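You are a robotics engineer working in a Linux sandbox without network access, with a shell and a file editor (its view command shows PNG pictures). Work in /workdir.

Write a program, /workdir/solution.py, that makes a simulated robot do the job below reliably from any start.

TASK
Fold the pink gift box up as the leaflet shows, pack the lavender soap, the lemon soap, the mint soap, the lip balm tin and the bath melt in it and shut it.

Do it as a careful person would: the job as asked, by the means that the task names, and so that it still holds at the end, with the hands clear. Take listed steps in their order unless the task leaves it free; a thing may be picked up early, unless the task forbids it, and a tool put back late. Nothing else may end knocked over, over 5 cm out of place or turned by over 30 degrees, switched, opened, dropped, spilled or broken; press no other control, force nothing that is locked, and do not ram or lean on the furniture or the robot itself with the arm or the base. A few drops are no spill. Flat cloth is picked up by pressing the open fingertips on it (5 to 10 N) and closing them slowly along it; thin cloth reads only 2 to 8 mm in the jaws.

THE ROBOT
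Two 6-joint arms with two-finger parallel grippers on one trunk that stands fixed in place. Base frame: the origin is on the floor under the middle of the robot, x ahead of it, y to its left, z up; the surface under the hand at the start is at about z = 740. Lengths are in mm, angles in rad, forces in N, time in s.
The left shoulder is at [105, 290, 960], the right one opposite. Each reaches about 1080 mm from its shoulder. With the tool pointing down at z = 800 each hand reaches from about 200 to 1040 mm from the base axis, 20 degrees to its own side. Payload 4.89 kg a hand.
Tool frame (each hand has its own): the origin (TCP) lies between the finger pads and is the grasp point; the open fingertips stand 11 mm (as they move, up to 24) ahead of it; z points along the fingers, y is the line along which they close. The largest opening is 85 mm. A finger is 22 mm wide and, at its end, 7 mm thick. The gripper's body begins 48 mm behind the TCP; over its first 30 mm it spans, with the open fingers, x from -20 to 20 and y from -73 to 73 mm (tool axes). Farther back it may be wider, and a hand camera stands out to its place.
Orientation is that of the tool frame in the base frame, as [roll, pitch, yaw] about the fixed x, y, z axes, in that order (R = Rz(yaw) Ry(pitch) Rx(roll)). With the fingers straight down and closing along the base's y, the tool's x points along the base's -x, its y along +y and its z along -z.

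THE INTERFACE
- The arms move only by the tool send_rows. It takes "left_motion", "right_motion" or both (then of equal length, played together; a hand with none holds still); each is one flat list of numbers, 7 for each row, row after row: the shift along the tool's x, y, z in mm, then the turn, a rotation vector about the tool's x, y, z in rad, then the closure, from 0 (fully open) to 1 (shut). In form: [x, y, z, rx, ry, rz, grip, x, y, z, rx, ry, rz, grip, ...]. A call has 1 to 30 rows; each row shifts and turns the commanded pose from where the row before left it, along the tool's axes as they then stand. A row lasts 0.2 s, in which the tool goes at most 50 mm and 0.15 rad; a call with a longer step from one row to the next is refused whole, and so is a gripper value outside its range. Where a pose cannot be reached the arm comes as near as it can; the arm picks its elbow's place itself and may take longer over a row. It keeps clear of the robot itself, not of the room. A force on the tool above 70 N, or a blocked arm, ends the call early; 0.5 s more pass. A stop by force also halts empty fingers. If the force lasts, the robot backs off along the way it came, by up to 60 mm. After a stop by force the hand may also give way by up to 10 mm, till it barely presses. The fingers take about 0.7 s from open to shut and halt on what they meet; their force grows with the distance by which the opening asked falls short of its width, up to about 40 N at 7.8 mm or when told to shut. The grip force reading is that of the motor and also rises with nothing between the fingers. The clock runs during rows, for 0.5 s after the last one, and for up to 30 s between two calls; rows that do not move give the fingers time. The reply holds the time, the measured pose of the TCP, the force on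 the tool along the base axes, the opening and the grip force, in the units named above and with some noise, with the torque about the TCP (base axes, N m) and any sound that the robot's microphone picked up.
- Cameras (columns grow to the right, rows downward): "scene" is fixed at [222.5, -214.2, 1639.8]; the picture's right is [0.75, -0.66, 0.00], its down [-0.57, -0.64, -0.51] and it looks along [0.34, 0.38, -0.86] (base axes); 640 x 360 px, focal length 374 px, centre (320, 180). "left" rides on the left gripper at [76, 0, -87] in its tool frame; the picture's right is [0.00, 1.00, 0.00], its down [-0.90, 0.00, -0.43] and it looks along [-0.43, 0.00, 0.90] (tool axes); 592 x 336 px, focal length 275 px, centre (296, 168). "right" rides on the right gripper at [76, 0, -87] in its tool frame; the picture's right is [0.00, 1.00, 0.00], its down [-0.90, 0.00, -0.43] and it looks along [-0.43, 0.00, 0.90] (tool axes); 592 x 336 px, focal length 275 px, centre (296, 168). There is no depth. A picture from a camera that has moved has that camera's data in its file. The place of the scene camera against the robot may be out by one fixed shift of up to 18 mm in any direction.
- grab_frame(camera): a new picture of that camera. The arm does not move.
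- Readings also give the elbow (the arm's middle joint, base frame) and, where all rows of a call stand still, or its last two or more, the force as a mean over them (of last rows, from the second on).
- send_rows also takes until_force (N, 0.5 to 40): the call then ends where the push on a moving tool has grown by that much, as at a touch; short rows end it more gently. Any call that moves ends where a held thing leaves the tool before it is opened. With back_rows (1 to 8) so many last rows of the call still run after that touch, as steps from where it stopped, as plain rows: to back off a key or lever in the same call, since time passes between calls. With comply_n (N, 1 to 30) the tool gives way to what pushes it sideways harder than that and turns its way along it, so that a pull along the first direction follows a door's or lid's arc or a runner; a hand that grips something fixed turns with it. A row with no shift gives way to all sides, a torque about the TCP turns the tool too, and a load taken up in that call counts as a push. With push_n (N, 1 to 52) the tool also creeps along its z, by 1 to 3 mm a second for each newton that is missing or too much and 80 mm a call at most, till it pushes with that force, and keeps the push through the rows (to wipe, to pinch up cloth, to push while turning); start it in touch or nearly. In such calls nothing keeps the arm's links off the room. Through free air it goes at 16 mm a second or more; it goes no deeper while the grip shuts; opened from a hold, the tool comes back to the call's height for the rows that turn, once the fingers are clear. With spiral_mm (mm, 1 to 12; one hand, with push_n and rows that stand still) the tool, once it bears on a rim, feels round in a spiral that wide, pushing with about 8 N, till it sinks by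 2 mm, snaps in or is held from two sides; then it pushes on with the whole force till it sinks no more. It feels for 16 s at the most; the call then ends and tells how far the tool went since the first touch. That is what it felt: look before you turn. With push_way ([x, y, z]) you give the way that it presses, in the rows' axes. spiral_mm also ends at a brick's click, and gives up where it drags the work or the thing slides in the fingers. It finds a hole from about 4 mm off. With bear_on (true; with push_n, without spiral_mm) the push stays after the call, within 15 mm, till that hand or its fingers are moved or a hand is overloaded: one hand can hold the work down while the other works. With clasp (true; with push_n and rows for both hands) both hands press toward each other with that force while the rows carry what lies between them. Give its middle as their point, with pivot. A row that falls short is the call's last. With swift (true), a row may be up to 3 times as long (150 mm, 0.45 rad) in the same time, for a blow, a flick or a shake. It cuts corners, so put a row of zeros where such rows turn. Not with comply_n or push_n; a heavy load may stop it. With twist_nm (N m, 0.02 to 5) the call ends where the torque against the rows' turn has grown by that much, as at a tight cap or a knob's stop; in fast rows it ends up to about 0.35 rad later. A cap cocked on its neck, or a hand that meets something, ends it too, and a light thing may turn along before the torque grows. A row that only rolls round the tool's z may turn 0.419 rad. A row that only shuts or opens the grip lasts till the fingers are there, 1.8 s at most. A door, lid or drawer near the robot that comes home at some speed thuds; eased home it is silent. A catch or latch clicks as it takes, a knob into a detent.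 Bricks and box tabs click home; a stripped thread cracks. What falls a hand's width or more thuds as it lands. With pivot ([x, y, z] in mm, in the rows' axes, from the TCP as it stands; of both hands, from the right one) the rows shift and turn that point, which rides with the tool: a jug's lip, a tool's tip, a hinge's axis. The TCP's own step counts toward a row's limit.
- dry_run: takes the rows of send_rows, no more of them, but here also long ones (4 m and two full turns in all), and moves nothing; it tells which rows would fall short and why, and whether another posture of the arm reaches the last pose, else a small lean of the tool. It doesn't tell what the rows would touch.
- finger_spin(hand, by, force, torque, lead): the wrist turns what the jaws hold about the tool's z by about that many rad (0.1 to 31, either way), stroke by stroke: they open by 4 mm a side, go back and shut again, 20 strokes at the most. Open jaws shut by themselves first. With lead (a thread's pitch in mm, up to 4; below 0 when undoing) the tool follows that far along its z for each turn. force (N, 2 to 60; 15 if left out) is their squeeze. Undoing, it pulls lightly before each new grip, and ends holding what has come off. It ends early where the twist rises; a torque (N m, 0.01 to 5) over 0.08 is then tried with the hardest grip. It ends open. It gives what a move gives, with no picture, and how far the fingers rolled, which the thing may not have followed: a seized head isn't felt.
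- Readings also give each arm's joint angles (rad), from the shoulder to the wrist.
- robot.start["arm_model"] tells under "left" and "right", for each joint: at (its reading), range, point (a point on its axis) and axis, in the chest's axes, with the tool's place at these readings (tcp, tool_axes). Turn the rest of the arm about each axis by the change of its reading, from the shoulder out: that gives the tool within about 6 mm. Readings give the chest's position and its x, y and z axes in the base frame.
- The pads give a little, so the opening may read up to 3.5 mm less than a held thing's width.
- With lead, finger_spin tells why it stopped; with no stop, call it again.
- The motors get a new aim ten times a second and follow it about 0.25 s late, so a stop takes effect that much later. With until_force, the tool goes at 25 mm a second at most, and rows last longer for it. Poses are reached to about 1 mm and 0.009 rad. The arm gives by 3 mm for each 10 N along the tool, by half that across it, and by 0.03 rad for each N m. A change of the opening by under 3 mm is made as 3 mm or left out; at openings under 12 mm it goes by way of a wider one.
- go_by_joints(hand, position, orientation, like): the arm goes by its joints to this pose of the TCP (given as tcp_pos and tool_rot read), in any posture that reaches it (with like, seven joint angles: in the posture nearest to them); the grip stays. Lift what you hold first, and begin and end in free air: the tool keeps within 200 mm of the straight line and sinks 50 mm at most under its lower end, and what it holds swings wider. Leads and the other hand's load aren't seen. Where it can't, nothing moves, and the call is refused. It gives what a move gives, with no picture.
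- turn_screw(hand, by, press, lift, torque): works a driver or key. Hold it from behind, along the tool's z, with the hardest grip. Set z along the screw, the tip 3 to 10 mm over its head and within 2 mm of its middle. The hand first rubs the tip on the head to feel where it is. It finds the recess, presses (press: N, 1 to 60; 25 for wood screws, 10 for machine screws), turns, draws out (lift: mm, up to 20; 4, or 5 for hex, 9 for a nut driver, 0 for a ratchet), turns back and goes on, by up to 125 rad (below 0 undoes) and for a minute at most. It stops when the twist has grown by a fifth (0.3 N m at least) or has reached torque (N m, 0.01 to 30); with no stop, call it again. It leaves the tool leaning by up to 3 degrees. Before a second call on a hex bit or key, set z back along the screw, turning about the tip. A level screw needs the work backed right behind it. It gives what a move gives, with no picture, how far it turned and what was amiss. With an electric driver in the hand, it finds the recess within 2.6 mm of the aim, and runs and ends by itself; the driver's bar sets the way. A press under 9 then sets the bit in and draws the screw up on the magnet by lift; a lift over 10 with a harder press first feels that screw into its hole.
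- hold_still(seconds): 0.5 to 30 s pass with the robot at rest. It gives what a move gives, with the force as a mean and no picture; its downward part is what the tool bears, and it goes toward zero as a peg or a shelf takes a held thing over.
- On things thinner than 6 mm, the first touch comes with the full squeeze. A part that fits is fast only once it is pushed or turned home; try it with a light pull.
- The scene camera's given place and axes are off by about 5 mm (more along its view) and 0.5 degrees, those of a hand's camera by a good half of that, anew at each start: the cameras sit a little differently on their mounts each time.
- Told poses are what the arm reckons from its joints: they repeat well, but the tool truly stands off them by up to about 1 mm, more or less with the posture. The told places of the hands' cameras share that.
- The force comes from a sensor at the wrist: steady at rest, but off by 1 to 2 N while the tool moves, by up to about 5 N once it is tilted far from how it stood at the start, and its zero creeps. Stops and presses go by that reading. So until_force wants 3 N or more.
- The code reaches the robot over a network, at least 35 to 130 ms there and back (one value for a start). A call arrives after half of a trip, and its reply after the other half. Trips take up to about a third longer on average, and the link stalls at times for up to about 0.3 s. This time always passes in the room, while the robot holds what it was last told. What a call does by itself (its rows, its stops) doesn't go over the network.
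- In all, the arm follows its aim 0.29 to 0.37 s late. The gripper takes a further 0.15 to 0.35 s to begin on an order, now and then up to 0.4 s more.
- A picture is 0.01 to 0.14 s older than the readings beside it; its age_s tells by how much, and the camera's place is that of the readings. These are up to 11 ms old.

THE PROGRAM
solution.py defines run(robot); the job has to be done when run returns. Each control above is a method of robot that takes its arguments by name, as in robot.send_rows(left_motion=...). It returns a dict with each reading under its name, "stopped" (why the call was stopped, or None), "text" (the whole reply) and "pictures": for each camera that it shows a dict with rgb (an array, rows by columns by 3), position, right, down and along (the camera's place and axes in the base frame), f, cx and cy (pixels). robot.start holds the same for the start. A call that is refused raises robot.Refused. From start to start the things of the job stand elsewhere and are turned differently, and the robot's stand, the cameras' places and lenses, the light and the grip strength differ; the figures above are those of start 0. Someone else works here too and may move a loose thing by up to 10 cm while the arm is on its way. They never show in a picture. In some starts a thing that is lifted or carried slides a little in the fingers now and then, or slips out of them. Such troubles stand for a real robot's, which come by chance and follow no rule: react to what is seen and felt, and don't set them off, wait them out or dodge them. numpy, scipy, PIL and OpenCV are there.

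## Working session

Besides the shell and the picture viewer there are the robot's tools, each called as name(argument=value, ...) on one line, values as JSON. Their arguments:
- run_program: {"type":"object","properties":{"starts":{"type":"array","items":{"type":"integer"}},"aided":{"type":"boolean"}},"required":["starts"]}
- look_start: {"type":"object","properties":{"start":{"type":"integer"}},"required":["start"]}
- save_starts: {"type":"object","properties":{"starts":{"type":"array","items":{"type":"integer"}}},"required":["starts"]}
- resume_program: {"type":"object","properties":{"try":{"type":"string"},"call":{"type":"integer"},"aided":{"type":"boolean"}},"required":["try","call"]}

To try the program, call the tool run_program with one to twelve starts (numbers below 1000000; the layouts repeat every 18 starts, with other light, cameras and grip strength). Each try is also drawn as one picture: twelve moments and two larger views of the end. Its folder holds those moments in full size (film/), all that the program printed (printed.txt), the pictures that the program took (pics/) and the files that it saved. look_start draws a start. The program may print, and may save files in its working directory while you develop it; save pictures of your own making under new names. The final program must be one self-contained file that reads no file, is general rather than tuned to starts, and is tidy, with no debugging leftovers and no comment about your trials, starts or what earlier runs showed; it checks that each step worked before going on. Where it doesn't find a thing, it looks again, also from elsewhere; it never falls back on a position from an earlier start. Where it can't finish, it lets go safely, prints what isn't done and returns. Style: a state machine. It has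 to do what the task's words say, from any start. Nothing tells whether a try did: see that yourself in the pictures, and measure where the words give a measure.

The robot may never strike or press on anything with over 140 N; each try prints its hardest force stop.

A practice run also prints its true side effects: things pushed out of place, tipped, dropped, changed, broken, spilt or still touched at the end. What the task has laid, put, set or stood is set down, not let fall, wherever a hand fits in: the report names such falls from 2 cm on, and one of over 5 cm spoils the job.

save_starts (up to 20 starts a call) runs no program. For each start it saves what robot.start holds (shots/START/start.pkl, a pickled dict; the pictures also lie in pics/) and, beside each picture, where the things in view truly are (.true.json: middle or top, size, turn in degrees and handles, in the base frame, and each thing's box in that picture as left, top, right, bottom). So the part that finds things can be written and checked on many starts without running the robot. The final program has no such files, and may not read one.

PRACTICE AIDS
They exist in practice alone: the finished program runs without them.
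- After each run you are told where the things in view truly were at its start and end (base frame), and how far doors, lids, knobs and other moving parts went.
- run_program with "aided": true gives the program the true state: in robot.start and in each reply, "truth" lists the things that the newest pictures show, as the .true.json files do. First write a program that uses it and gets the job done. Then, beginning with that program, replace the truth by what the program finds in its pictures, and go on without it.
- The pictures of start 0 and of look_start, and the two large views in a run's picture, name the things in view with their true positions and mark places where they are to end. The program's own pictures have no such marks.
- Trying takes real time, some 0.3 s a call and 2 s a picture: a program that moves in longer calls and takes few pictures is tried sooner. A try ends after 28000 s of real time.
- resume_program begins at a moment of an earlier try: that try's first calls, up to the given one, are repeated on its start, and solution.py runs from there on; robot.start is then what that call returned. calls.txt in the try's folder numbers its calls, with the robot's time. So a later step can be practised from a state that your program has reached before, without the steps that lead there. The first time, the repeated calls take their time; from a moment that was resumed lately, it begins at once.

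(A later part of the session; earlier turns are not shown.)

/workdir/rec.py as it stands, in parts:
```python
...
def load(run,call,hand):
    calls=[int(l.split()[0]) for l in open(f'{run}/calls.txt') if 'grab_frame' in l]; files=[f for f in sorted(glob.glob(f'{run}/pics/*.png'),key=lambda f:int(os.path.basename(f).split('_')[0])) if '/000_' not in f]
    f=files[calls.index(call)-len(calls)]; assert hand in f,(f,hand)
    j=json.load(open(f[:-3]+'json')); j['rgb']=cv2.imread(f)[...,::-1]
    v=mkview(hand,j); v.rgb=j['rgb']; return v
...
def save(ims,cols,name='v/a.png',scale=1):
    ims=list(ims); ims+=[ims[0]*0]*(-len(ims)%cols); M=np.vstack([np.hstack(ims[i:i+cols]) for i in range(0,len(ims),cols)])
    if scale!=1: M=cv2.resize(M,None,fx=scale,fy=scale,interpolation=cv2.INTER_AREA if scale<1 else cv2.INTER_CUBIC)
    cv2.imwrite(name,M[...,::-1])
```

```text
truly, at the start (base frame, mm): pink gift box middle [559.0, 80.0, 741.0], turned -77.0 degrees; lavender soap middle [518.0, -158.0, 753.0], turned -86.0 degrees; pink gift box inside top [561.0, 81.0, 743.0], turned -77.0 degrees; lemon soap middle [523.0, -239.0, 753.0], turned -86.0 degrees; mint soap middle [582.0, -154.0, 753.0], turned -86.0 degrees; lip balm tin middle [589.0, -236.0, 753.0], turned -86.0 degrees; bath melt middle [648.0, -189.0, 753.0], turned -86.0 degrees; pink gift box left side middle [534.0, 193.0, 741.0], turned to 0.0 degrees (shut 90.0, open 0.0); pink gift box left front ear middle [434.0, 171.0, 741.0], turned to -0.0 degrees (shut 90.0, open 0.0); pink gift box left back ear middle [632.0, 215.0, 741.0], turned to 0.0 degrees (shut 90.0, open 0.0); pink gift box front wall middle [461.0, 58.0, 741.0], turned to -0.0 degrees (shut 90.0, open 0.0); pink gift box back wall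 middle [658.0, 102.0, 741.0], turned to -0.0 degrees (shut 90.0, open 0.0); pink gift box wall top middle [434.0, 52.0, 741.0], turned to -0.0 degrees (shut 90.0, open 0.0); pink gift box inner wall middle [408.0, 47.0, 741.0], turned to 0.0 degrees (shut 90.0, open 0.0); pink gift box right side middle [585.0, -33.0, 741.0], turned to 0.0 degrees (shut 90.0, open 0.0); pink gift box left lid wing middle [731.0, 226.0, 741.0], turned to 0.0 degrees (shut 90.0, open 0.0)
truly, at the end (base frame, mm): pink gift box middle [500.0, 113.0, 741.0], turned -69.0 degrees; lavender soap middle [534.0, 123.0, 752.0], turned -159.0 degrees; pink gift box inside top [502.0, 114.0, 743.0], turned -69.0 degrees; lemon soap middle [537.0, 75.0, 752.0], turned -69.0 degrees; mint soap middle [505.0, 161.0, 752.0], turned -69.0 degrees; lip balm tin middle [589.0, -236.0, 753.0], turned -86.0 degrees; bath melt middle [648.0, -189.0, 753.0], turned -86.0 degrees; pink gift box left side middle [468.0, 199.0, 766.0], turned to 90.3 degrees (shut 90.0, open 0.0); pink gift box left lid wing middle [621.0, 248.0, 832.0], turned to 98.5 degrees (shut 90.0, open 0.0); pink gift box left back ear middle [548.0, 200.0, 765.0], turned to 86.3 degrees (shut 90.0, open 0.0); pink gift box wall top middle [431.0, 87.0, 790.0], turned to 87.6 degrees (shut 90.0, open 0.0); pink gift box inner wall middle [435.0, 88.0, 766.0], turned to 91.5 degrees (shut 90.0, open 0.0); pink gift box front wall middle [428.0, 86.0, 766.0], turned to 89.4 degrees (shut 90.0, open 0.0); pink gift box lid flap middle [707.0, 191.0, 880.0], turned to 65.3 degrees (shut 90.0, open 0.0); pink gift box lid middle [659.0, 173.0, 816.0], turned to 0.2 degrees (shut 90.0, open 0.0); pink gift box back wall middle [589.0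, 146.0, 757.0], turned to 38.5 degrees (shut 90.0, open 0.0)
truly, parts that move: pink gift box left side turns from 90 (shut) to 0 (open) degrees: 0 at the start, 0 to 159.9 on the way, 90.3 at the end; pink gift box left front ear turns from 90 (shut) to 0 (open) degrees: -0 at the start, -75.4 to 162.7 on the way, 89.6 at the end; pink gift box left back ear turns from 90 (shut) to 0 (open) degrees: 0 at the start, -75.3 to 162.7 on the way, 86.3 at the end; pink gift box front wall turns from 90 (shut) to 0 (open) degrees: -0 at the start, -0.1 to 90.6 on the way, 89.4 at the end; pink gift box back wall turns from 90 (shut) to 0 (open) degrees: -0 at the start, -0.1 to 85.8 on the way, 38.5 at the end; pink gift box wall top turns from 90 (shut) to 0 (open) degrees: -0 at the start, -0 to 87.7 on the way, 87.6 at the end; pink gift box inner wall turns from 90 (shut) to 0 (open) degrees: 0 at the start, 0 to 130.9 on the way, 91.5 at the end; pink gift box right side turns from 90 (shut) to 0 (open) degrees: 0 at the start, 0 to 159.6 on the way, 89.2 at the end

start 66: the program ran to its end; ended at 1076 s after 522 calls; force stops 0; side effects: none; picture: runs/036_start66/film.png
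truly, at the start (base frame, mm): pink gift box middle [472.0, 88.0, 741.0], turned -54.0 degrees; lavender soap middle [255.0, -179.0, 753.0], turned -91.0 degrees; pink gift box inside top [474.0, 89.0, 743.0], turned -54.0 degrees; lemon soap middle [255.0, -261.0, 753.0], turned -91.0 degrees; mint soap middle [319.0, -179.0, 753.0], turned -91.0 degrees; lip balm tin middle [321.0, -262.0, 753.0], turned -91.0 degrees; bath melt middle [383.0, -220.0, 753.0], turned -91.0 degrees; pink gift box right side middle [540.0, -6.0, 741.0], turned to 0.0 degrees (shut 90.0, open 0.0); pink gift box right back ear middle [621.0, 53.0, 741.0], turned to 0.0 degrees (shut 90.0, open 0.0); yellow towel middle [574.0, -524.0, 765.0], its own corners [[614.0, -465.0, 747.0], [674.0, -597.0, 757.0], [570.0, -567.0, 813.0], [490.0, -465.0, 747.0]], 30% lying open; pink gift box back wall middle [554.0, 147.0, 741.0], turned to -0.0 degrees (shut 90.0, open 0.0); small towel tub middle [600.0, -525.0, 762.0], turned -90.0 degrees; pink gift box right front ear middle [457.0, -66.0, 741.0], turned to -0.0 degrees (shut 90.0, open 0.0); pink gift box right lid wing middle [695.0, 120.0, 741.0], turned to 0.0 degrees (shut 90.0, open 0.0); pink gift box front wall middle [391.0, 28.0, 741.0], turned to -0.0 degrees (shut 90.0, open 0.0); pink gift box wall top middle [369.0, 12.0, 741.0], turned to -0.0 degrees (shut 90.0, open 0.0)
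truly, at the end (base frame, mm): pink gift box middle [422.0, 99.0, 741.0], turned -70.0 degrees; lavender soap middle [289.0, -158.0, 767.0], turned -136.0 degrees; pink gift box inside top [424.0, 100.0, 743.0], turned -70.0 degrees; lemon soap middle [253.0, -263.0, 753.0], turned -90.0 degrees; mint soap middle [319.0, -182.0, 753.0], turned -93.0 degrees; lip balm tin middle [319.0, -264.0, 753.0], turned -90.0 degrees; bath melt middle [382.0, -221.0, 753.0], turned -90.0 degrees; pink gift box left lid wing middle [547.0, 236.0, 829.0], turned to 98.5 degrees (shut 90.0, open 0.0); pink gift box lid flap middle [635.0, 178.0, 874.0], turned to 64.7 degrees (shut 90.0, open 0.0); pink gift box left side middle [390.0, 185.0, 766.0], turned to 89.9 degrees (shut 90.0, open 0.0); pink gift box left back ear middle [470.0, 186.0, 765.0], turned to 85.5 degrees (shut 90.0, open 0.0); pink gift box lid middle [584.0, 160.0, 812.0], turned to 0.1 degrees (shut 90.0, open 0.0); pink gift box back wall middle [512.0, 133.0, 756.0], turned to 36.2 degrees (shut 90.0, open 0.0); pink gift box wall top middle [353.0, 73.0, 790.0], turned to 90.3 degrees (shut 90.0, open 0.0); pink gift box right lid wing middle [606.0, 78.0, 829.0], turned to 98.4 degrees (shut 90.0, open 0.0); pink gift box inner wall middle [357.0, 75.0, 766.0], turned to 88.8 degrees (shut 90.0, open 0.0)
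truly, parts that move: pink gift box right side turns from 90 (shut) to 0 (open) degrees: 0 at the start, 0 to 160 on the way, 89.2 at the end; pink gift box right back ear turns from 90 (shut) to 0 (open) degrees: 0 at the start, -75.6 to 159.2 on the way, 84.6 at the end; pink gift box back wall turns from 90 (shut) to 0 (open) degrees: -0 at the start, -0.1 to 82.5 on the way, 36.2 at the end; pink gift box right front ear turns from 90 (shut) to 0 (open) degrees: -0 at the start, -75.7 to 161.8 on the way, 89.6 at the end; pink gift box right lid wing turns from 90 (shut) to 0 (open) degrees: 0 at the start, 0 to 172 on the way, 98.4 at the end; pink gift box front wall turns from 90 (shut) to 0 (open) degrees: -0 at the start, -0 to 90.5 on the way, 89.4 at the end; pink gift box wall top turns from 90 (shut) to 0 (open) degrees: -0 at the start, -0 to 90.4 on the way, 90.3 at the end; pink gift box left lid wing turns from 90 (shut) to 0 (open) degrees: 0 at the start, 0 to 172 on the way, 98.5 at the end

start 52: the program ran to its end; ended at 1029 s after 513 calls; force stops 0; side effects: gb lavender was dropped, not set down; lavender soap was let fall 6 cm into its place; picture: runs/036_start52/film.png
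truly, at the start (base frame, mm): pink gift box middle [451.0, 358.0, 741.0], turned -82.0 degrees; lavender soap middle [422.0, -78.0, 753.0], turned -16.0 degrees; pink gift box inside top [452.0, 358.0, 743.0], turned -82.0 degrees; lemon soap middle [501.0, -100.0, 753.0], turned -16.0 degrees; mint soap middle [440.0, -16.0, 753.0], turned -16.0 degrees; lip balm tin middle [520.0, -37.0, 753.0], turned -16.0 degrees; bath melt middle [496.0, 34.0, 753.0], turned -16.0 degrees; pink gift box right back ear middle [565.0, 257.0, 741.0], turned to 0.0 degrees (shut 90.0, open 0.0); pink gift box back wall middle [551.0, 371.0, 741.0], turned to -0.0 degrees (shut 90.0, open 0.0); pink gift box right side middle [466.0, 243.0, 741.0], turned to 0.0 degrees (shut 90.0, open 0.0); pink gift box right lid wing middle [662.0, 280.0, 741.0], turned to 0.0 degrees (shut 90.0, open 0.0); pink gift box lid middle [645.0, 384.0, 741.0], turned to 0.0 degrees (shut 90.0, open 0.0); pink gift box left back ear middle [535.0, 486.0, 741.0], turned to 0.0 degrees (shut 90.0, open 0.0); pink gift box front wall middle [351.0, 345.0, 741.0], turned to -0.0 degrees (shut 90.0, open 0.0); pink gift box right front ear middle [364.0, 230.0, 741.0], turned to -0.0 degrees (shut 90.0, open 0.0); pink gift box left side middle [436.0, 473.0, 741.0], turned to 0.0 degrees (shut 90.0, open 0.0)
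truly, at the end (base frame, mm): pink gift box middle [443.0, 232.0, 741.0], turned -70.0 degrees; lavender soap middle [450.0, 111.0, 756.0], turned 10.0 degrees; pink gift box inside top [444.0, 233.0, 743.0], turned -70.0 degrees; lemon soap middle [501.0, -100.0, 753.0], turned -16.0 degrees; mint soap middle [440.0, -16.0, 753.0], turned -16.0 degrees; lip balm tin middle [520.0, -37.0, 753.0], turned -16.0 degrees; bath melt middle [496.0, 34.0, 753.0], turned -16.0 degrees; pink gift box wall top middle [374.0, 207.0, 790.0], turned to 86.9 degrees (shut 90.0, open 0.0); pink gift box left lid wing middle [565.0, 368.0, 832.0], turned to 98.3 degrees (shut 90.0, open 0.0); pink gift box left side middle [411.0, 318.0, 766.0], turned to 89.8 degrees (shut 90.0, open 0.0); pink gift box lid flap middle [651.0, 310.0, 879.0], turned to 64.2 degrees (shut 90.0, open 0.0); pink gift box left back ear middle [491.0, 319.0, 766.0], turned to 85.6 degrees (shut 90.0, open 0.0); pink gift box inner wall middle [377.0, 208.0, 766.0], turned to 92.2 degrees (shut 90.0, open 0.0); pink gift box lid middle [602.0, 292.0, 816.0], turned to 0.2 degrees (shut 90.0, open 0.0); pink gift box front wall middle [370.0, 206.0, 766.0], turned to 89.4 degrees (shut 90.0, open 0.0); pink gift box right lid wing middle [623.0, 210.0, 832.0], turned to 98.3 degrees (shut 90.0, open 0.0)
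truly, parts that move: pink gift box right back ear turns from 90 (shut) to 0 (open) degrees: 0 at the start, -72.3 to 162.2 on the way, 84.8 at the end; pink gift box back wall turns from 90 (shut) to 0 (open) degrees: -0 at the start, -0.1 to 85.9 on the way, 38.2 at the end; pink gift box right side turns from 90 (shut) to 0 (open) degrees: 0 at the start, 0 to 158.9 on the way, 89.2 at the end; pink gift box right lid wing turns from 90 (shut) to 0 (open) degrees: 0 at the start, 0 to 172 on the way, 98.3 at the end; pink gift box lid turns from 90 (shut) to 0 (open) degrees: 0 at the start, 0 to 4.6 on the way, 0.2 at the end; pink gift box left back ear turns from 90 (shut) to 0 (open) degrees: 0 at the start, -75.6 to 162.6 on the way, 85.6 at the end; pink gift box front wall turns from 90 (shut) to 0 (open) degrees: -0 at the start, -0 to 90.6 on the way, 89.4 at the end; pink gift box right front ear turns from 90 (shut) to 0 (open) degrees: -0 at the start, -72.3 to 162.5 on the way, 89.6 at the end

start 36: the program ran to its end; ended at 1231 s after 613 calls; force stops 0; side effects: gb mint was dropped, not set down; mint soap was let fall 6 cm into its place; picture: runs/036_start36/film.png
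truly, at the start (base frame, mm): pink gift box middle [579.0, 308.0, 741.0], turned -38.0 degrees; lavender soap middle [619.0, -43.0, 753.0], turned 123.0 degrees; pink gift box inside top [580.0, 309.0, 743.0], turned -38.0 degrees; lemon soap middle [575.0, 26.0, 753.0], turned 123.0 degrees; mint soap middle [565.0, -77.0, 753.0], turned 123.0 degrees; lip balm tin middle [519.0, -8.0, 753.0], turned 123.0 degrees; bath melt middle [490.0, -78.0, 753.0], turned 123.0 degrees; pink gift box back wall middle [641.0, 387.0, 741.0], turned to -0.0 degrees (shut 90.0, open 0.0); pink gift box lid middle [700.0, 463.0, 741.0], turned to 0.0 degrees (shut 90.0, open 0.0); pink gift box right back ear middle [731.0, 316.0, 741.0], turned to 0.0 degrees (shut 90.0, open 0.0); pink gift box right lid wing middle [784.0, 400.0, 741.0], turned to 0.0 degrees (shut 90.0, open 0.0); pink gift box left lid wing middle [619.0, 530.0, 741.0], turned to 0.0 degrees (shut 90.0, open 0.0); pink gift box left back ear middle [549.0, 458.0, 741.0], turned to 0.0 degrees (shut 90.0, open 0.0); pink gift box lid flap middle [756.0, 534.0, 741.0], turned to 0.0 degrees (shut 90.0, open 0.0); white treat tray middle [544.0, -43.0, 747.0], turned 123.0 degrees; pink gift box right side middle [670.0, 237.0, 741.0], turned to 0.0 degrees (shut 90.0, open 0.0)
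truly, at the end (base frame, mm): pink gift box middle [440.0, 199.0, 741.0], turned -70.0 degrees; lavender soap middle [473.0, 211.0, 752.0], turned 21.0 degrees; pink gift box inside top [441.0, 200.0, 743.0], turned -70.0 degrees; lemon soap middle [477.0, 158.0, 752.0], turned 111.0 degrees; mint soap middle [541.0, 95.0, 757.0], turned 40.0 degrees; lip balm tin middle [519.0, -8.0, 753.0], turned 123.0 degrees; bath melt middle [490.0, -78.0, 753.0], turned 123.0 degrees; pink gift box left lid wing middle [562.0, 335.0, 831.0], turned to 98.3 degrees (shut 90.0, open 0.0); pink gift box left side middle [408.0, 285.0, 766.0], turned to 90.5 degrees (shut 90.0, open 0.0); pink gift box wall top middle [371.0, 174.0, 790.0], turned to 84.2 degrees (shut 90.0, open 0.0); pink gift box left back ear middle [487.0, 286.0, 765.0], turned to 86.5 degrees (shut 90.0, open 0.0); pink gift box lid flap middle [649.0, 277.0, 878.0], turned to 64.5 degrees (shut 90.0, open 0.0); pink gift box lid middle [600.0, 259.0, 815.0], turned to 0.2 degrees (shut 90.0, open 0.0); pink gift box inner wall middle [374.0, 175.0, 767.0], turned to 94.9 degrees (shut 90.0, open 0.0); pink gift box front wall middle [368.0, 173.0, 766.0], turned to 89.4 degrees (shut 90.0, open 0.0); pink gift box back wall middle [529.0, 233.0, 756.0], turned to 37.8 degrees (shut 90.0, open 0.0)
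truly, parts that move: pink gift box back wall turns from 90 (shut) to 0 (open) degrees: -0 at the start, -0.5 to 85 on the way, 37.8 at the end; pink gift box lid turns from 90 (shut) to 0 (open) degrees: 0 at the start, 0 to 4.2 on the way, 0.2 at the end; pink gift box right back ear turns from 90 (shut) to 0 (open) degrees: 0 at the start, -74.6 to 161.4 on the way, 84.6 at the end; pink gift box right lid wing turns from 90 (shut) to 0 (open) degrees: 0 at the start, 0 to 172 on the way, 98.3 at the end; pink gift box left lid wing turns from 90 (shut) to 0 (open) degrees: 0 at the start, 0 to 172 on the way, 98.3 at the end; pink gift box left back ear turns from 90 (shut) to 0 (open) degrees: 0 at the start, -74.3 to 160.6 on the way, 86.5 at the end; pink gift box lid flap turns from 90 (shut) to 0 (open) degrees: 0 at the start, 0 to 118.5 on the way, 64.5 at the end; pink gift box right side turns from 90 (shut) to 0 (open) degrees: 0 at the start, 0 to 159.7 on the way, 89 at the end

start 40: the program ran to its end; ended at 1249 s after 645 calls; force stops 0; side effects: none; picture: runs/036_start40/film.png
truly, at the start (base frame, mm): pink gift box middle [446.0, 214.0, 741.0], turned -78.0 degrees; lavender soap middle [334.0, -142.0, 753.0], turned -69.0 degrees; pink gift box inside top [448.0, 215.0, 743.0], turned -78.0 degrees; lemon soap middle [363.0, -219.0, 753.0], turned -69.0 degrees; mint soap middle [394.0, -120.0, 753.0], turned -69.0 degrees; lip balm tin middle [425.0, -197.0, 753.0], turned -69.0 degrees; bath melt middle [468.0, -134.0, 753.0], turned -69.0 degrees; pink gift box right back ear middle [569.0, 123.0, 741.0], turned to 0.0 degrees (shut 90.0, open 0.0); pink gift box back wall middle [545.0, 236.0, 741.0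], turned to -0.0 degrees (shut 90.0, open 0.0); pink gift box right side middle [471.0, 101.0, 741.0], turned to 0.0 degrees (shut 90.0, open 0.0); pink gift box right lid wing middle [663.0, 154.0, 741.0], turned to 0.0 degrees (shut 90.0, open 0.0); pink gift box lid middle [638.0, 256.0, 741.0], turned to 0.0 degrees (shut 90.0, open 0.0); pink gift box left back ear middle [520.0, 348.0, 741.0], turned to 0.0 degrees (shut 90.0, open 0.0); pink gift box right front ear middle [371.0, 80.0, 741.0], turned to -0.0 degrees (shut 90.0, open 0.0); pink gift box front wall middle [348.0, 193.0, 741.0], turned to -0.0 degrees (shut 90.0, open 0.0); pink gift box left side middle [422.0, 327.0, 741.0], turned to 0.0 degrees (shut 90.0, open 0.0)
truly, at the end (base frame, mm): pink gift box middle [471.0, 173.0, 741.0], turned -70.0 degrees; lavender soap middle [504.0, 185.0, 752.0], turned -159.0 degrees; pink gift box inside top [473.0, 173.0, 743.0], turned -70.0 degrees; lemon soap middle [474.0, 223.0, 752.0], turned -70.0 degrees; mint soap middle [509.0, 135.0, 752.0], turned -70.0 degrees; lip balm tin middle [453.0, 132.0, 752.0], turned -7.0 degrees; bath melt middle [471.0, -133.0, 753.0], turned -69.0 degrees; pink gift box left lid wing middle [592.0, 308.0, 833.0], turned to 98.1 degrees (shut 90.0, open 0.0); pink gift box left side middle [439.0, 259.0, 766.0], turned to 89.7 degrees (shut 90.0, open 0.0); pink gift box wall top middle [402.0, 147.0, 790.0], turned to 87.9 degrees (shut 90.0, open 0.0); pink gift box left back ear middle [519.0, 260.0, 766.0], turned to 85.5 degrees (shut 90.0, open 0.0); pink gift box lid flap middle [678.0, 250.0, 881.0], turned to 64.8 degrees (shut 90.0, open 0.0); pink gift box inner wall middle [406.0, 148.0, 766.0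], turned to 91.2 degrees (shut 90.0, open 0.0); pink gift box front wall middle [399.0, 146.0, 766.0], turned to 89.4 degrees (shut 90.0, open 0.0); pink gift box lid middle [630.0, 232.0, 817.0], turned to 0.2 degrees (shut 90.0, open 0.0); pink gift box back wall middle [561.0, 206.0, 757.0], turned to 38.8 degrees (shut 90.0, open 0.0)
truly, parts that move: pink gift box right back ear turns from 90 (shut) to 0 (open) degrees: 0 at the start, -74.3 to 159.5 on the way, 84.8 at the end; pink gift box back wall turns from 90 (shut) to 0 (open) degrees: -0 at the start, -0 to 86.9 on the way, 38.8 at the end; pink gift box right side turns from 90 (shut) to 0 (open) degrees: 0 at the start, 0 to 159.6 on the way, 89.1 at the end; pink gift box right lid wing turns from 90 (shut) to 0 (open) degrees: 0 at the start, 0 to 172 on the way, 98.1 at the end; pink gift box lid turns from 90 (shut) to 0 (open) degrees: 0 at the start, 0 to 2.7 on the way, 0.2 at the end; pink gift box left back ear turns from 90 (shut) to 0 (open) degrees: 0 at the start, -73.9 to 162.9 on the way, 85.5 at the end; pink gift box right front ear turns from 90 (shut) to 0 (open) degrees: -0 at the start, -74.3 to 161.2 on the way, 89.6 at the end; pink gift box front wall turns from 90 (shut) to 0 (open) degrees: -0 at the start, -0 to 90.5 on the way, 89.4 at the end

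start 47: the program ran to its end; ended at 1101 s after 638 calls; force stops 0; side effects: lavender soap was let fall 4 cm into its place; picture: runs/036_start47/film.png
truly, at the start (base frame, mm): pink gift box middle [453.0, 192.0, 741.0], turned -105.0 degrees; lavender soap middle [451.0, -79.0, 753.0], turned -153.0 degrees; pink gift box inside top [455.0, 192.0, 743.0], turned -105.0 degrees; lemon soap middle [377.0, -115.0, 753.0], turned -153.0 degrees; mint soap middle [479.0, -136.0, 753.0], turned -153.0 degrees; lip balm tin middle [406.0, -175.0, 753.0], turned -153.0 degrees; bath melt middle [472.0, -211.0, 753.0], turned -153.0 degrees; yellow towel middle [624.0, -424.0, 765.0], its own corners [[664.0, -365.0, 747.0], [724.0, -497.0, 757.0], [620.0, -467.0, 813.0], [540.0, -365.0, 747.0]], 30% lying open; pink gift box back wall middle [551.0, 167.0, 741.0], turned to -0.0 degrees (shut 90.0, open 0.0); small towel tub middle [650.0, -425.0, 762.0], turned -90.0 degrees; pink gift box lid middle [643.0, 143.0, 741.0], turned to 0.0 degrees (shut 90.0, open 0.0); pink gift box left back ear middle [580.0, 279.0, 741.0], turned to 0.0 degrees (shut 90.0, open 0.0); pink gift box right back ear middle [521.0, 55.0, 741.0], turned to 0.0 degrees (shut 90.0, open 0.0); pink gift box left lid wing middle [673.0, 244.0, 741.0], turned to 0.0 degrees (shut 90.0, open 0.0); pink gift box right lid wing middle [620.0, 40.0, 741.0], turned to 0.0 degrees (shut 90.0, open 0.0); pink gift box lid flap middle [731.0, 119.0, 741.0], turned to 0.0 degrees (shut 90.0, open 0.0)
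truly, at the end (base frame, mm): pink gift box middle [472.0, 189.0, 741.0], turned -74.0 degrees; lavender soap middle [458.0, -12.0, 749.0], turned -157.0 degrees; pink gift box inside top [473.0, 190.0, 743.0], turned -74.0 degrees; lemon soap middle [377.0, -115.0, 753.0], turned -153.0 degrees; mint soap middle [479.0, -136.0, 753.0], turned -153.0 degrees; lip balm tin middle [406.0, -175.0, 753.0], turned -153.0 degrees; pink gift box left side middle [447.0, 277.0, 766.0], turned to 90.3 degrees (shut 90.0, open 0.0); pink gift box wall top middle [401.0, 170.0, 790.0], turned to 86.2 degrees (shut 90.0, open 0.0); pink gift box left lid wing middle [604.0, 314.0, 833.0], turned to 98.1 degrees (shut 90.0, open 0.0); pink gift box left back ear middle [527.0, 272.0, 765.0], turned to 86.4 degrees (shut 90.0, open 0.0); pink gift box inner wall middle [405.0, 171.0, 766.0], turned to 92.9 degrees (shut 90.0, open 0.0); pink gift box front wall middle [398.0, 169.0, 766.0], turned to 89.4 degrees (shut 90.0, open 0.0); pink gift box lid flap middle [684.0, 249.0, 881.0], turned to 64.3 degrees (shut 90.0, open 0.0); pink gift box lid middle [635.0, 235.0, 817.0], turned to 0.1 degrees (shut 90.0, open 0.0); pink gift box back wall middle [564.0, 215.0, 757.0], turned to 38.9 degrees (shut 90.0, open 0.0); pink gift box right lid wing middle [649.0, 152.0, 833.0], turned to 98.2 degrees (shut 90.0, open 0.0)
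truly, parts that move: pink gift box back wall turns from 90 (shut) to 0 (open) degrees: -0 at the start, -0.1 to 87.3 on the way, 38.9 at the end; pink gift box lid turns from 90 (shut) to 0 (open) degrees: 0 at the start, 0 to 2.5 on the way, 0.1 at the end; pink gift box left back ear turns from 90 (shut) to 0 (open) degrees: 0 at the start, -75.4 to 161.1 on the way, 86.4 at the end; pink gift box right back ear turns from 90 (shut) to 0 (open) degrees: 0 at the start, -74.9 to 161.4 on the way, 84.9 at the end; pink gift box left lid wing turns from 90 (shut) to 0 (open) degrees: 0 at the start, 0 to 172 on the way, 98.1 at the end; pink gift box right lid wing turns from 90 (shut) to 0 (open) degrees: 0 at the start, 0 to 172 on the way, 98.2 at the end; pink gift box lid flap turns from 90 (shut) to 0 (open) degrees: 0 at the start, 0 to 117.9 on the way, 64.3 at the end; pink gift box left side turns from 90 (shut) to 0 (open) degrees: 0 at the start, 0 to 159.9 on the way, 90.3 at the end
```

```bash
cd /workdir; for s in 41 42 45 46 49 50 51 66 52 36 40 47; do echo "--- $s"; grep -E "^Setback|^Not |^The box|Traceback" runs/036_start$s/log.txt | cut -c1-120 | sed 's/Setback while packing the things/P/' | uniq -c | head -14; done
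```

```text
--- 41
      1 P: DEV DROP of bath melt.
      1 P: the bath melt is not in the fingers.
      1 P: a thing is not in its place.
     17 P: the mint soap is nowhere to be seen.
      1 Not done: packing the things; shutting the lid.
      1 Not packed: mint soap.
--- 42
      1 P: DEV DROP of lavender soap.
     19 P: the lavender soap is nowhere to be seen.
      1 Not done: packing the things; shutting the lid.
      1 Not packed: lavender soap, lemon soap, mint soap, lip balm tin, bath melt.
--- 45
      1 P: DEV DROP of lemon soap.
      2 P: something is in the way of the lemon soap.
      1 P: DEV DROP of bath melt.
      5 P: the bath melt is not in the fingers.
      1 P: the bath melt did not lie flat and had to be pushed over.
      3 P: the bath melt is not in the fingers.
      1 P: stopped in row 5 (right hand): the held thing left the tool.
      1 P: the bath melt is not in the fingers.
      1 P: the bath melt did not lie flat and had to be pushed over.
      1 The box is folded, packed and shut.
--- 46
      1 P: DEV DROP of lemon soap.
      1 P: DEV DROP of mint soap.
      1 P: DEV DROP of lip balm tin.
      1 P: DEV DROP of bath melt.
      1 The box is folded, packed and shut.
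--- 49
      2 Setback while tucking the inner wall in: the inner wall's tabs have not taken.
      1 P: DEV DROP of lavender soap.
      3 P: the fingers have closed on more than the lavender soap.
      1 P: the lavender soap is not in the fingers.
      1 P: DEV DROP of lemon soap.
      1 P: DEV DROP of mint soap.
      1 P: the mint soap lay too close to something and had to be moved first.
      1 P: DEV DROP of lip balm tin.
      1 P: DEV DROP of bath melt.
      1 The box is folded, packed and shut.
--- 50
      1 P: DEV DROP of lavender soap.
      1 P: the lavender soap lay too close to something and had to be moved first.
      1 P: DEV DROP of lemon soap.
      1 P: the lemon soap did not lie flat and had to be pushed over.
     16 P: the lemon soap is nowhere to be seen.
      1 Not done: packing the things; shutting the lid.
      1 Not packed: lemon soap, mint soap, lip balm tin, bath melt.
--- 51
      1 P: DEV DROP of mint soap.
      1 P: a thing is not in its place.
     18 P: the lavender soap is nowhere to be seen.
      1 Not done: packing the things; shutting the lid.
      1 Not packed: lavender soap, lemon soap, mint soap, lip balm tin, bath melt.
--- 66
      1 P: DEV DROP of lavender soap.
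      1 P: the fingers have closed on more than the lavender soap.
     11 P: the lavender soap is nowhere to be seen.
      1 P: the fingers have closed on more than the lavender soap.
      6 P: the lavender soap is nowhere to be seen.
      1 Not done: packing the things; shutting the lid.
      1 Not packed: lavender soap, lemon soap, mint soap, lip balm tin, bath melt.
--- 52
      1 P: DEV DROP of lavender soap.
     19 P: the lavender soap is nowhere to be seen.
      1 Not done: packing the things; shutting the lid.
      1 Not packed: lavender soap, lemon soap, mint soap, lip balm tin, bath melt.
--- 36
      1 P: DEV DROP of lavender soap.
      1 P: DEV DROP of lemon soap.
      1 P: the fingers have closed on more than the lemon soap.
      1 P: DEV DROP of mint soap.
     16 P: the mint soap is nowhere to be seen.
      1 Not done: packing the things; shutting the lid.
      1 Not packed: mint soap, lip balm tin, bath melt.
--- 40
      1 P: stopped in row 8 (right hand): the held thing left the tool.
      1 P: the mint soap lay too close to something and had to be moved first.
      1 P: DEV DROP of lemon soap.
      1 P: a thing is not in its place.
     16 P: the mint soap is nowhere to be seen.
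      1 Not done: packing the things; shutting the lid.
      1 Not packed: mint soap, bath melt.
--- 47
      1 P: DEV DROP of lavender soap.
     19 P: the lavender soap is nowhere to be seen.
      1 Not done: packing the things; shutting the lid.
      1 Not packed: lavender soap, lemon soap, mint soap, lip balm tin, bath melt.
```

```bash
cd /workdir && for s in 41 42 50 51 66 52 36 40 47; do echo "--- $s"; awk '/nowhere to be seen/{exit} {a[NR]=$0} END{for(i=NR-45;i<NR;i++) print a[i]}' runs/036_start$s/log.txt | grep -E "FIND|GRIP|Setback|TRACK" | cut -c1-110 | tail -13; done
```

```text
--- 41
  FIND #281 bath melt r110 err(1.1 1.1 0.0)  
  FIND #284 bath melt r40 err(1.1 1.5 0.0)  
  GRIP bath melt at (604.1 -131.5) spin 160 w44 lean 0 d0.0 
  TRACK #293 ok=1 a=0.88 cpu 0.3 err (0.2 1.5 0.2) wt=80/88 iw=99/92 
  FIND #293 mint soap r9 None  
Setback while packing the things: a thing is not in its place.
  TRACK #297 ok=1 a=0.81 cpu 0.6 err (0.2 -0.1 0.3) wt=80/88 
  FIND #300 mint soap r300 None  
  FIND #302 mint soap r300 None  
  FIND #304 mint soap r300 None  
  FIND #306 mint soap r300 None  
  FIND #308 mint soap r300 None  
  FIND #310 mint soap r300 None  
--- 42
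Setback while packing the things: DEV DROP of lavender soap.
  TRACK #186 ok=1 a=0.78 cpu 0.7 err (-0.5 0.5 -0.0) rfe=83/90 
  FIND #189 lavender soap r300 err(-0.4 2.2 0.0)  
  FIND #192 lavender soap r110 None  
  FIND #194 lavender soap r300 err(-0.2 1.7 -1.0)  
  FIND #197 lavender soap r110 err(-0.2 2.0 0.0)  
  FIND #200 lavender soap r40 None  
  FIND #202 lavender soap r300 None  
  FIND #204 lavender soap r300 err(0.2 1.2 0.0)  
  FIND #207 lavender soap r110 err(-0.3 2.0 0.0)  
  FIND #210 lavender soap r40 None  
  FIND #212 lavender soap r300 None  
  FIND #214 lavender soap r300 None  
--- 50
  FIND #263 lemon soap r110 err(-0.9 4.1 0.0) EDGE TILT 90 z21
  FIND #266 lemon soap r40 err(-1.2 4.9 0.0) EDGE TILT 90 z21
  GRIP lemon soap at (369.8 -72.1) spin 276 w0 lean 0 d0.0 
Setback while packing the things: the lemon soap did not lie flat and had to be pushed over.
  TRACK #274 ok=1 a=0.79 cpu 0.6 err (0.9 0.4 0.5) 
  FIND #277 lemon soap r300 err(-2.0 1.7 1.0) EDGE TILT 90 z21
  FIND #280 lemon soap r110 None  TILT 90 z21
  FIND #282 lemon soap r300 None  TILT 90 z21
  FIND #284 lemon soap r300 err(-0.6 -4.3 2.0) EDGE TILT 90 z21
  FIND #287 lemon soap r110 None  TILT 90 z21
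  FIND #289 lemon soap r300 None  TILT 90 z21
  FIND #291 lemon soap r300 None  TILT 90 z21
  FIND #293 lemon soap r300 None  TILT 90 z21
--- 51
  GRIP mint soap at (567.6 -116.9) spin 279 w34 lean 0 d0.5 
  TRACK #238 ok=1 a=0.88 cpu 0.4 err (0.8 0.1 0.4) wt=80/88 iw=99/92 
  FIND #238 lavender soap r9 None  
  FIND #238 lemon soap r9 None  
  FIND #238 mint soap r9 None  
Setback while packing the things: a thing is not in its place.
  TRACK #242 ok=1 a=0.84 cpu 0.5 err (0.9 -0.0 0.5) wt=80/88 
  FIND #245 lavender soap r300 None  
  FIND #247 lavender soap r300 None  
  FIND #249 lavender soap r300 None  
  FIND #251 lavender soap r300 None  
  FIND #253 lavender soap r300 None  
  FIND #255 lavender soap r300 None  
--- 66
  FIND #189 lavender soap r300 None  TILT 81 z27
  FIND #191 lavender soap r300 err(0.2 -8.2 -1.0)  TILT 81 z27
  FIND #194 lavender soap r110 err(4.0 -2.9 -2.0)  TILT 81 z27
  FIND #197 lavender soap r40 err(4.3 -4.6 -3.0)  TILT 81 z27
  GRIP lavender soap at (294.3 -160.6) spin 137 w52 lean 0 d0.7 
Setback while packing the things: the fingers have closed on more than the lavender soap.
  TRACK #207 ok=1 a=0.78 cpu 0.5 err (-0.2 1.0 0.4) wt=80/90 rfe=83/90 
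  FIND #210 lavender soap r300 None  TILT 81 z27
  FIND #212 lavender soap r300 None  TILT 81 z27
  FIND #214 lavender soap r300 None  TILT 81 z27
  FIND #216 lavender soap r300 None  TILT 81 z27
  FIND #218 lavender soap r300 None  TILT 81 z27
  FIND #220 lavender soap r300 None  TILT 81 z27
--- 52
  TRACK #175 ok=1 a=0.80 cpu 0.5 err (0.6 -0.4 0.2) wt=81/87 
  FIND #178 lavender soap r300 err(0.2 2.4 0.0)  
  FIND #181 lavender soap r110 err(1.2 2.6 0.0)  
  FIND #184 lavender soap r40 err(1.1 2.6 0.0)  
  GRIP lavender soap at (423.1 -75.4) spin 164 w34 lean 0 d0.2 
Setback while packing the things: DEV DROP of lavender soap.
  TRACK #193 ok=1 a=0.76 cpu 0.5 err (1.1 -0.4 0.6) wt=81/87 
  FIND #196 lavender soap r300 None  TILT 16 z16
  FIND #198 lavender soap r300 None  TILT 16 z16
  FIND #200 lavender soap r300 None  TILT 16 z16
  FIND #202 lavender soap r300 None  TILT 16 z16
  FIND #204 lavender soap r300 None  TILT 16 z16
  FIND #206 lavender soap r300 None  TILT 16 z16
--- 36
  FIND #275 mint soap r300 err(-0.2 1.2 0.0)  
  FIND #278 mint soap r110 err(-0.7 -0.5 0.0)  
  FIND #281 mint soap r40 err(-0.4 -0.8 -1.0)  
  GRIP mint soap at (564.6 -77.8) spin 302 w34 lean 0 d0.1 
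Setback while packing the things: DEV DROP of mint soap.
  TRACK #290 ok=1 a=0.77 cpu 0.6 err (0.6 -0.0 -0.0) 
  FIND #293 mint soap r300 None  TILT 90 z17
  FIND #295 mint soap r300 None  TILT 90 z17
  FIND #297 mint soap r300 None  TILT 90 z17
  FIND #299 mint soap r300 None  TILT 90 z17
  FIND #301 mint soap r300 err(1.4 1.9 0.0) EDGE TILT 90 z17
  FIND #304 mint soap r110 None  TILT 90 z17
  FIND #306 mint soap r300 None  TILT 90 z17
--- 40
  FIND #300 lip balm tin r40 err(2.9 1.9 0.0)  
  GRIP lip balm tin at (430.9 -193.1) spin 140 w40 lean 0 d0.0 
  TRACK #309 ok=1 a=0.90 cpu 0.3 err (-2.1 0.5 0.0) wt=80/88 iw=99/91 rfe=84/90 
  FIND #309 mint soap r9 None  
Setback while packing the things: a thing is not in its place.
  TRACK #313 ok=1 a=0.76 cpu 0.5 err (-0.6 -0.1 0.1) wt=80/88 
  FIND #316 mint soap r300 None  
  FIND #318 mint soap r300 None  
  FIND #320 mint soap r300 err(-0.8 2.1 1.0)  
  FIND #323 mint soap r110 None  
  FIND #325 mint soap r300 None  
  FIND #327 mint soap r300 None  
  FIND #329 mint soap r300 None  
--- 47
  FIND #171 lavender soap r110 err(-0.7 1.6 0.0)  
  FIND #174 lavender soap r40 err(-0.1 2.1 0.0)  
  GRIP lavender soap at (450.9 -76.9) spin 207 w34 lean 0 d0.3 
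Setback while packing the things: DEV DROP of lavender soap.
  TRACK #183 ok=1 a=0.85 cpu 0.6 err (0.9 -0.1 0.3) 
  FIND #186 lavender soap r300 None  
  FIND #188 lavender soap r300 None  
  FIND #190 lavender soap r300 err(0.7 0.6 1.0)  
  FIND #193 lavender soap r110 None  
  FIND #195 lavender soap r300 None  
  FIND #197 lavender soap r300 err(1.8 0.6 0.0)  
  FIND #200 lavender soap r110 None  
  FIND #202 lavender soap r300 None  
```

```bash
cd /workdir && cat > t16.py <<'EOF'
from rec import *
ims=[]
for a in sys.argv[1:]:
    run,c=a.split(','); run=glob.glob('runs/'+run.replace('/','_start'))[0]; c=int(c)
    v=load(run,c,'right'); im=v.rgb.copy(); im[v.known==0]=(0,255,255)
    cv2.putText(im,a,(3,14),0,.5,(255,0,0),1); ims+=[v.rgb.copy(),im]
save(ims,4,scale=.7)
EOF
python3 t16.py 036/41,293 036/42,200 036/50,280 036/51,238 036/66,210 036/52,196 036/36,304 036/40,309 036/47,193 036/52,200
```

```text
(no output)
```

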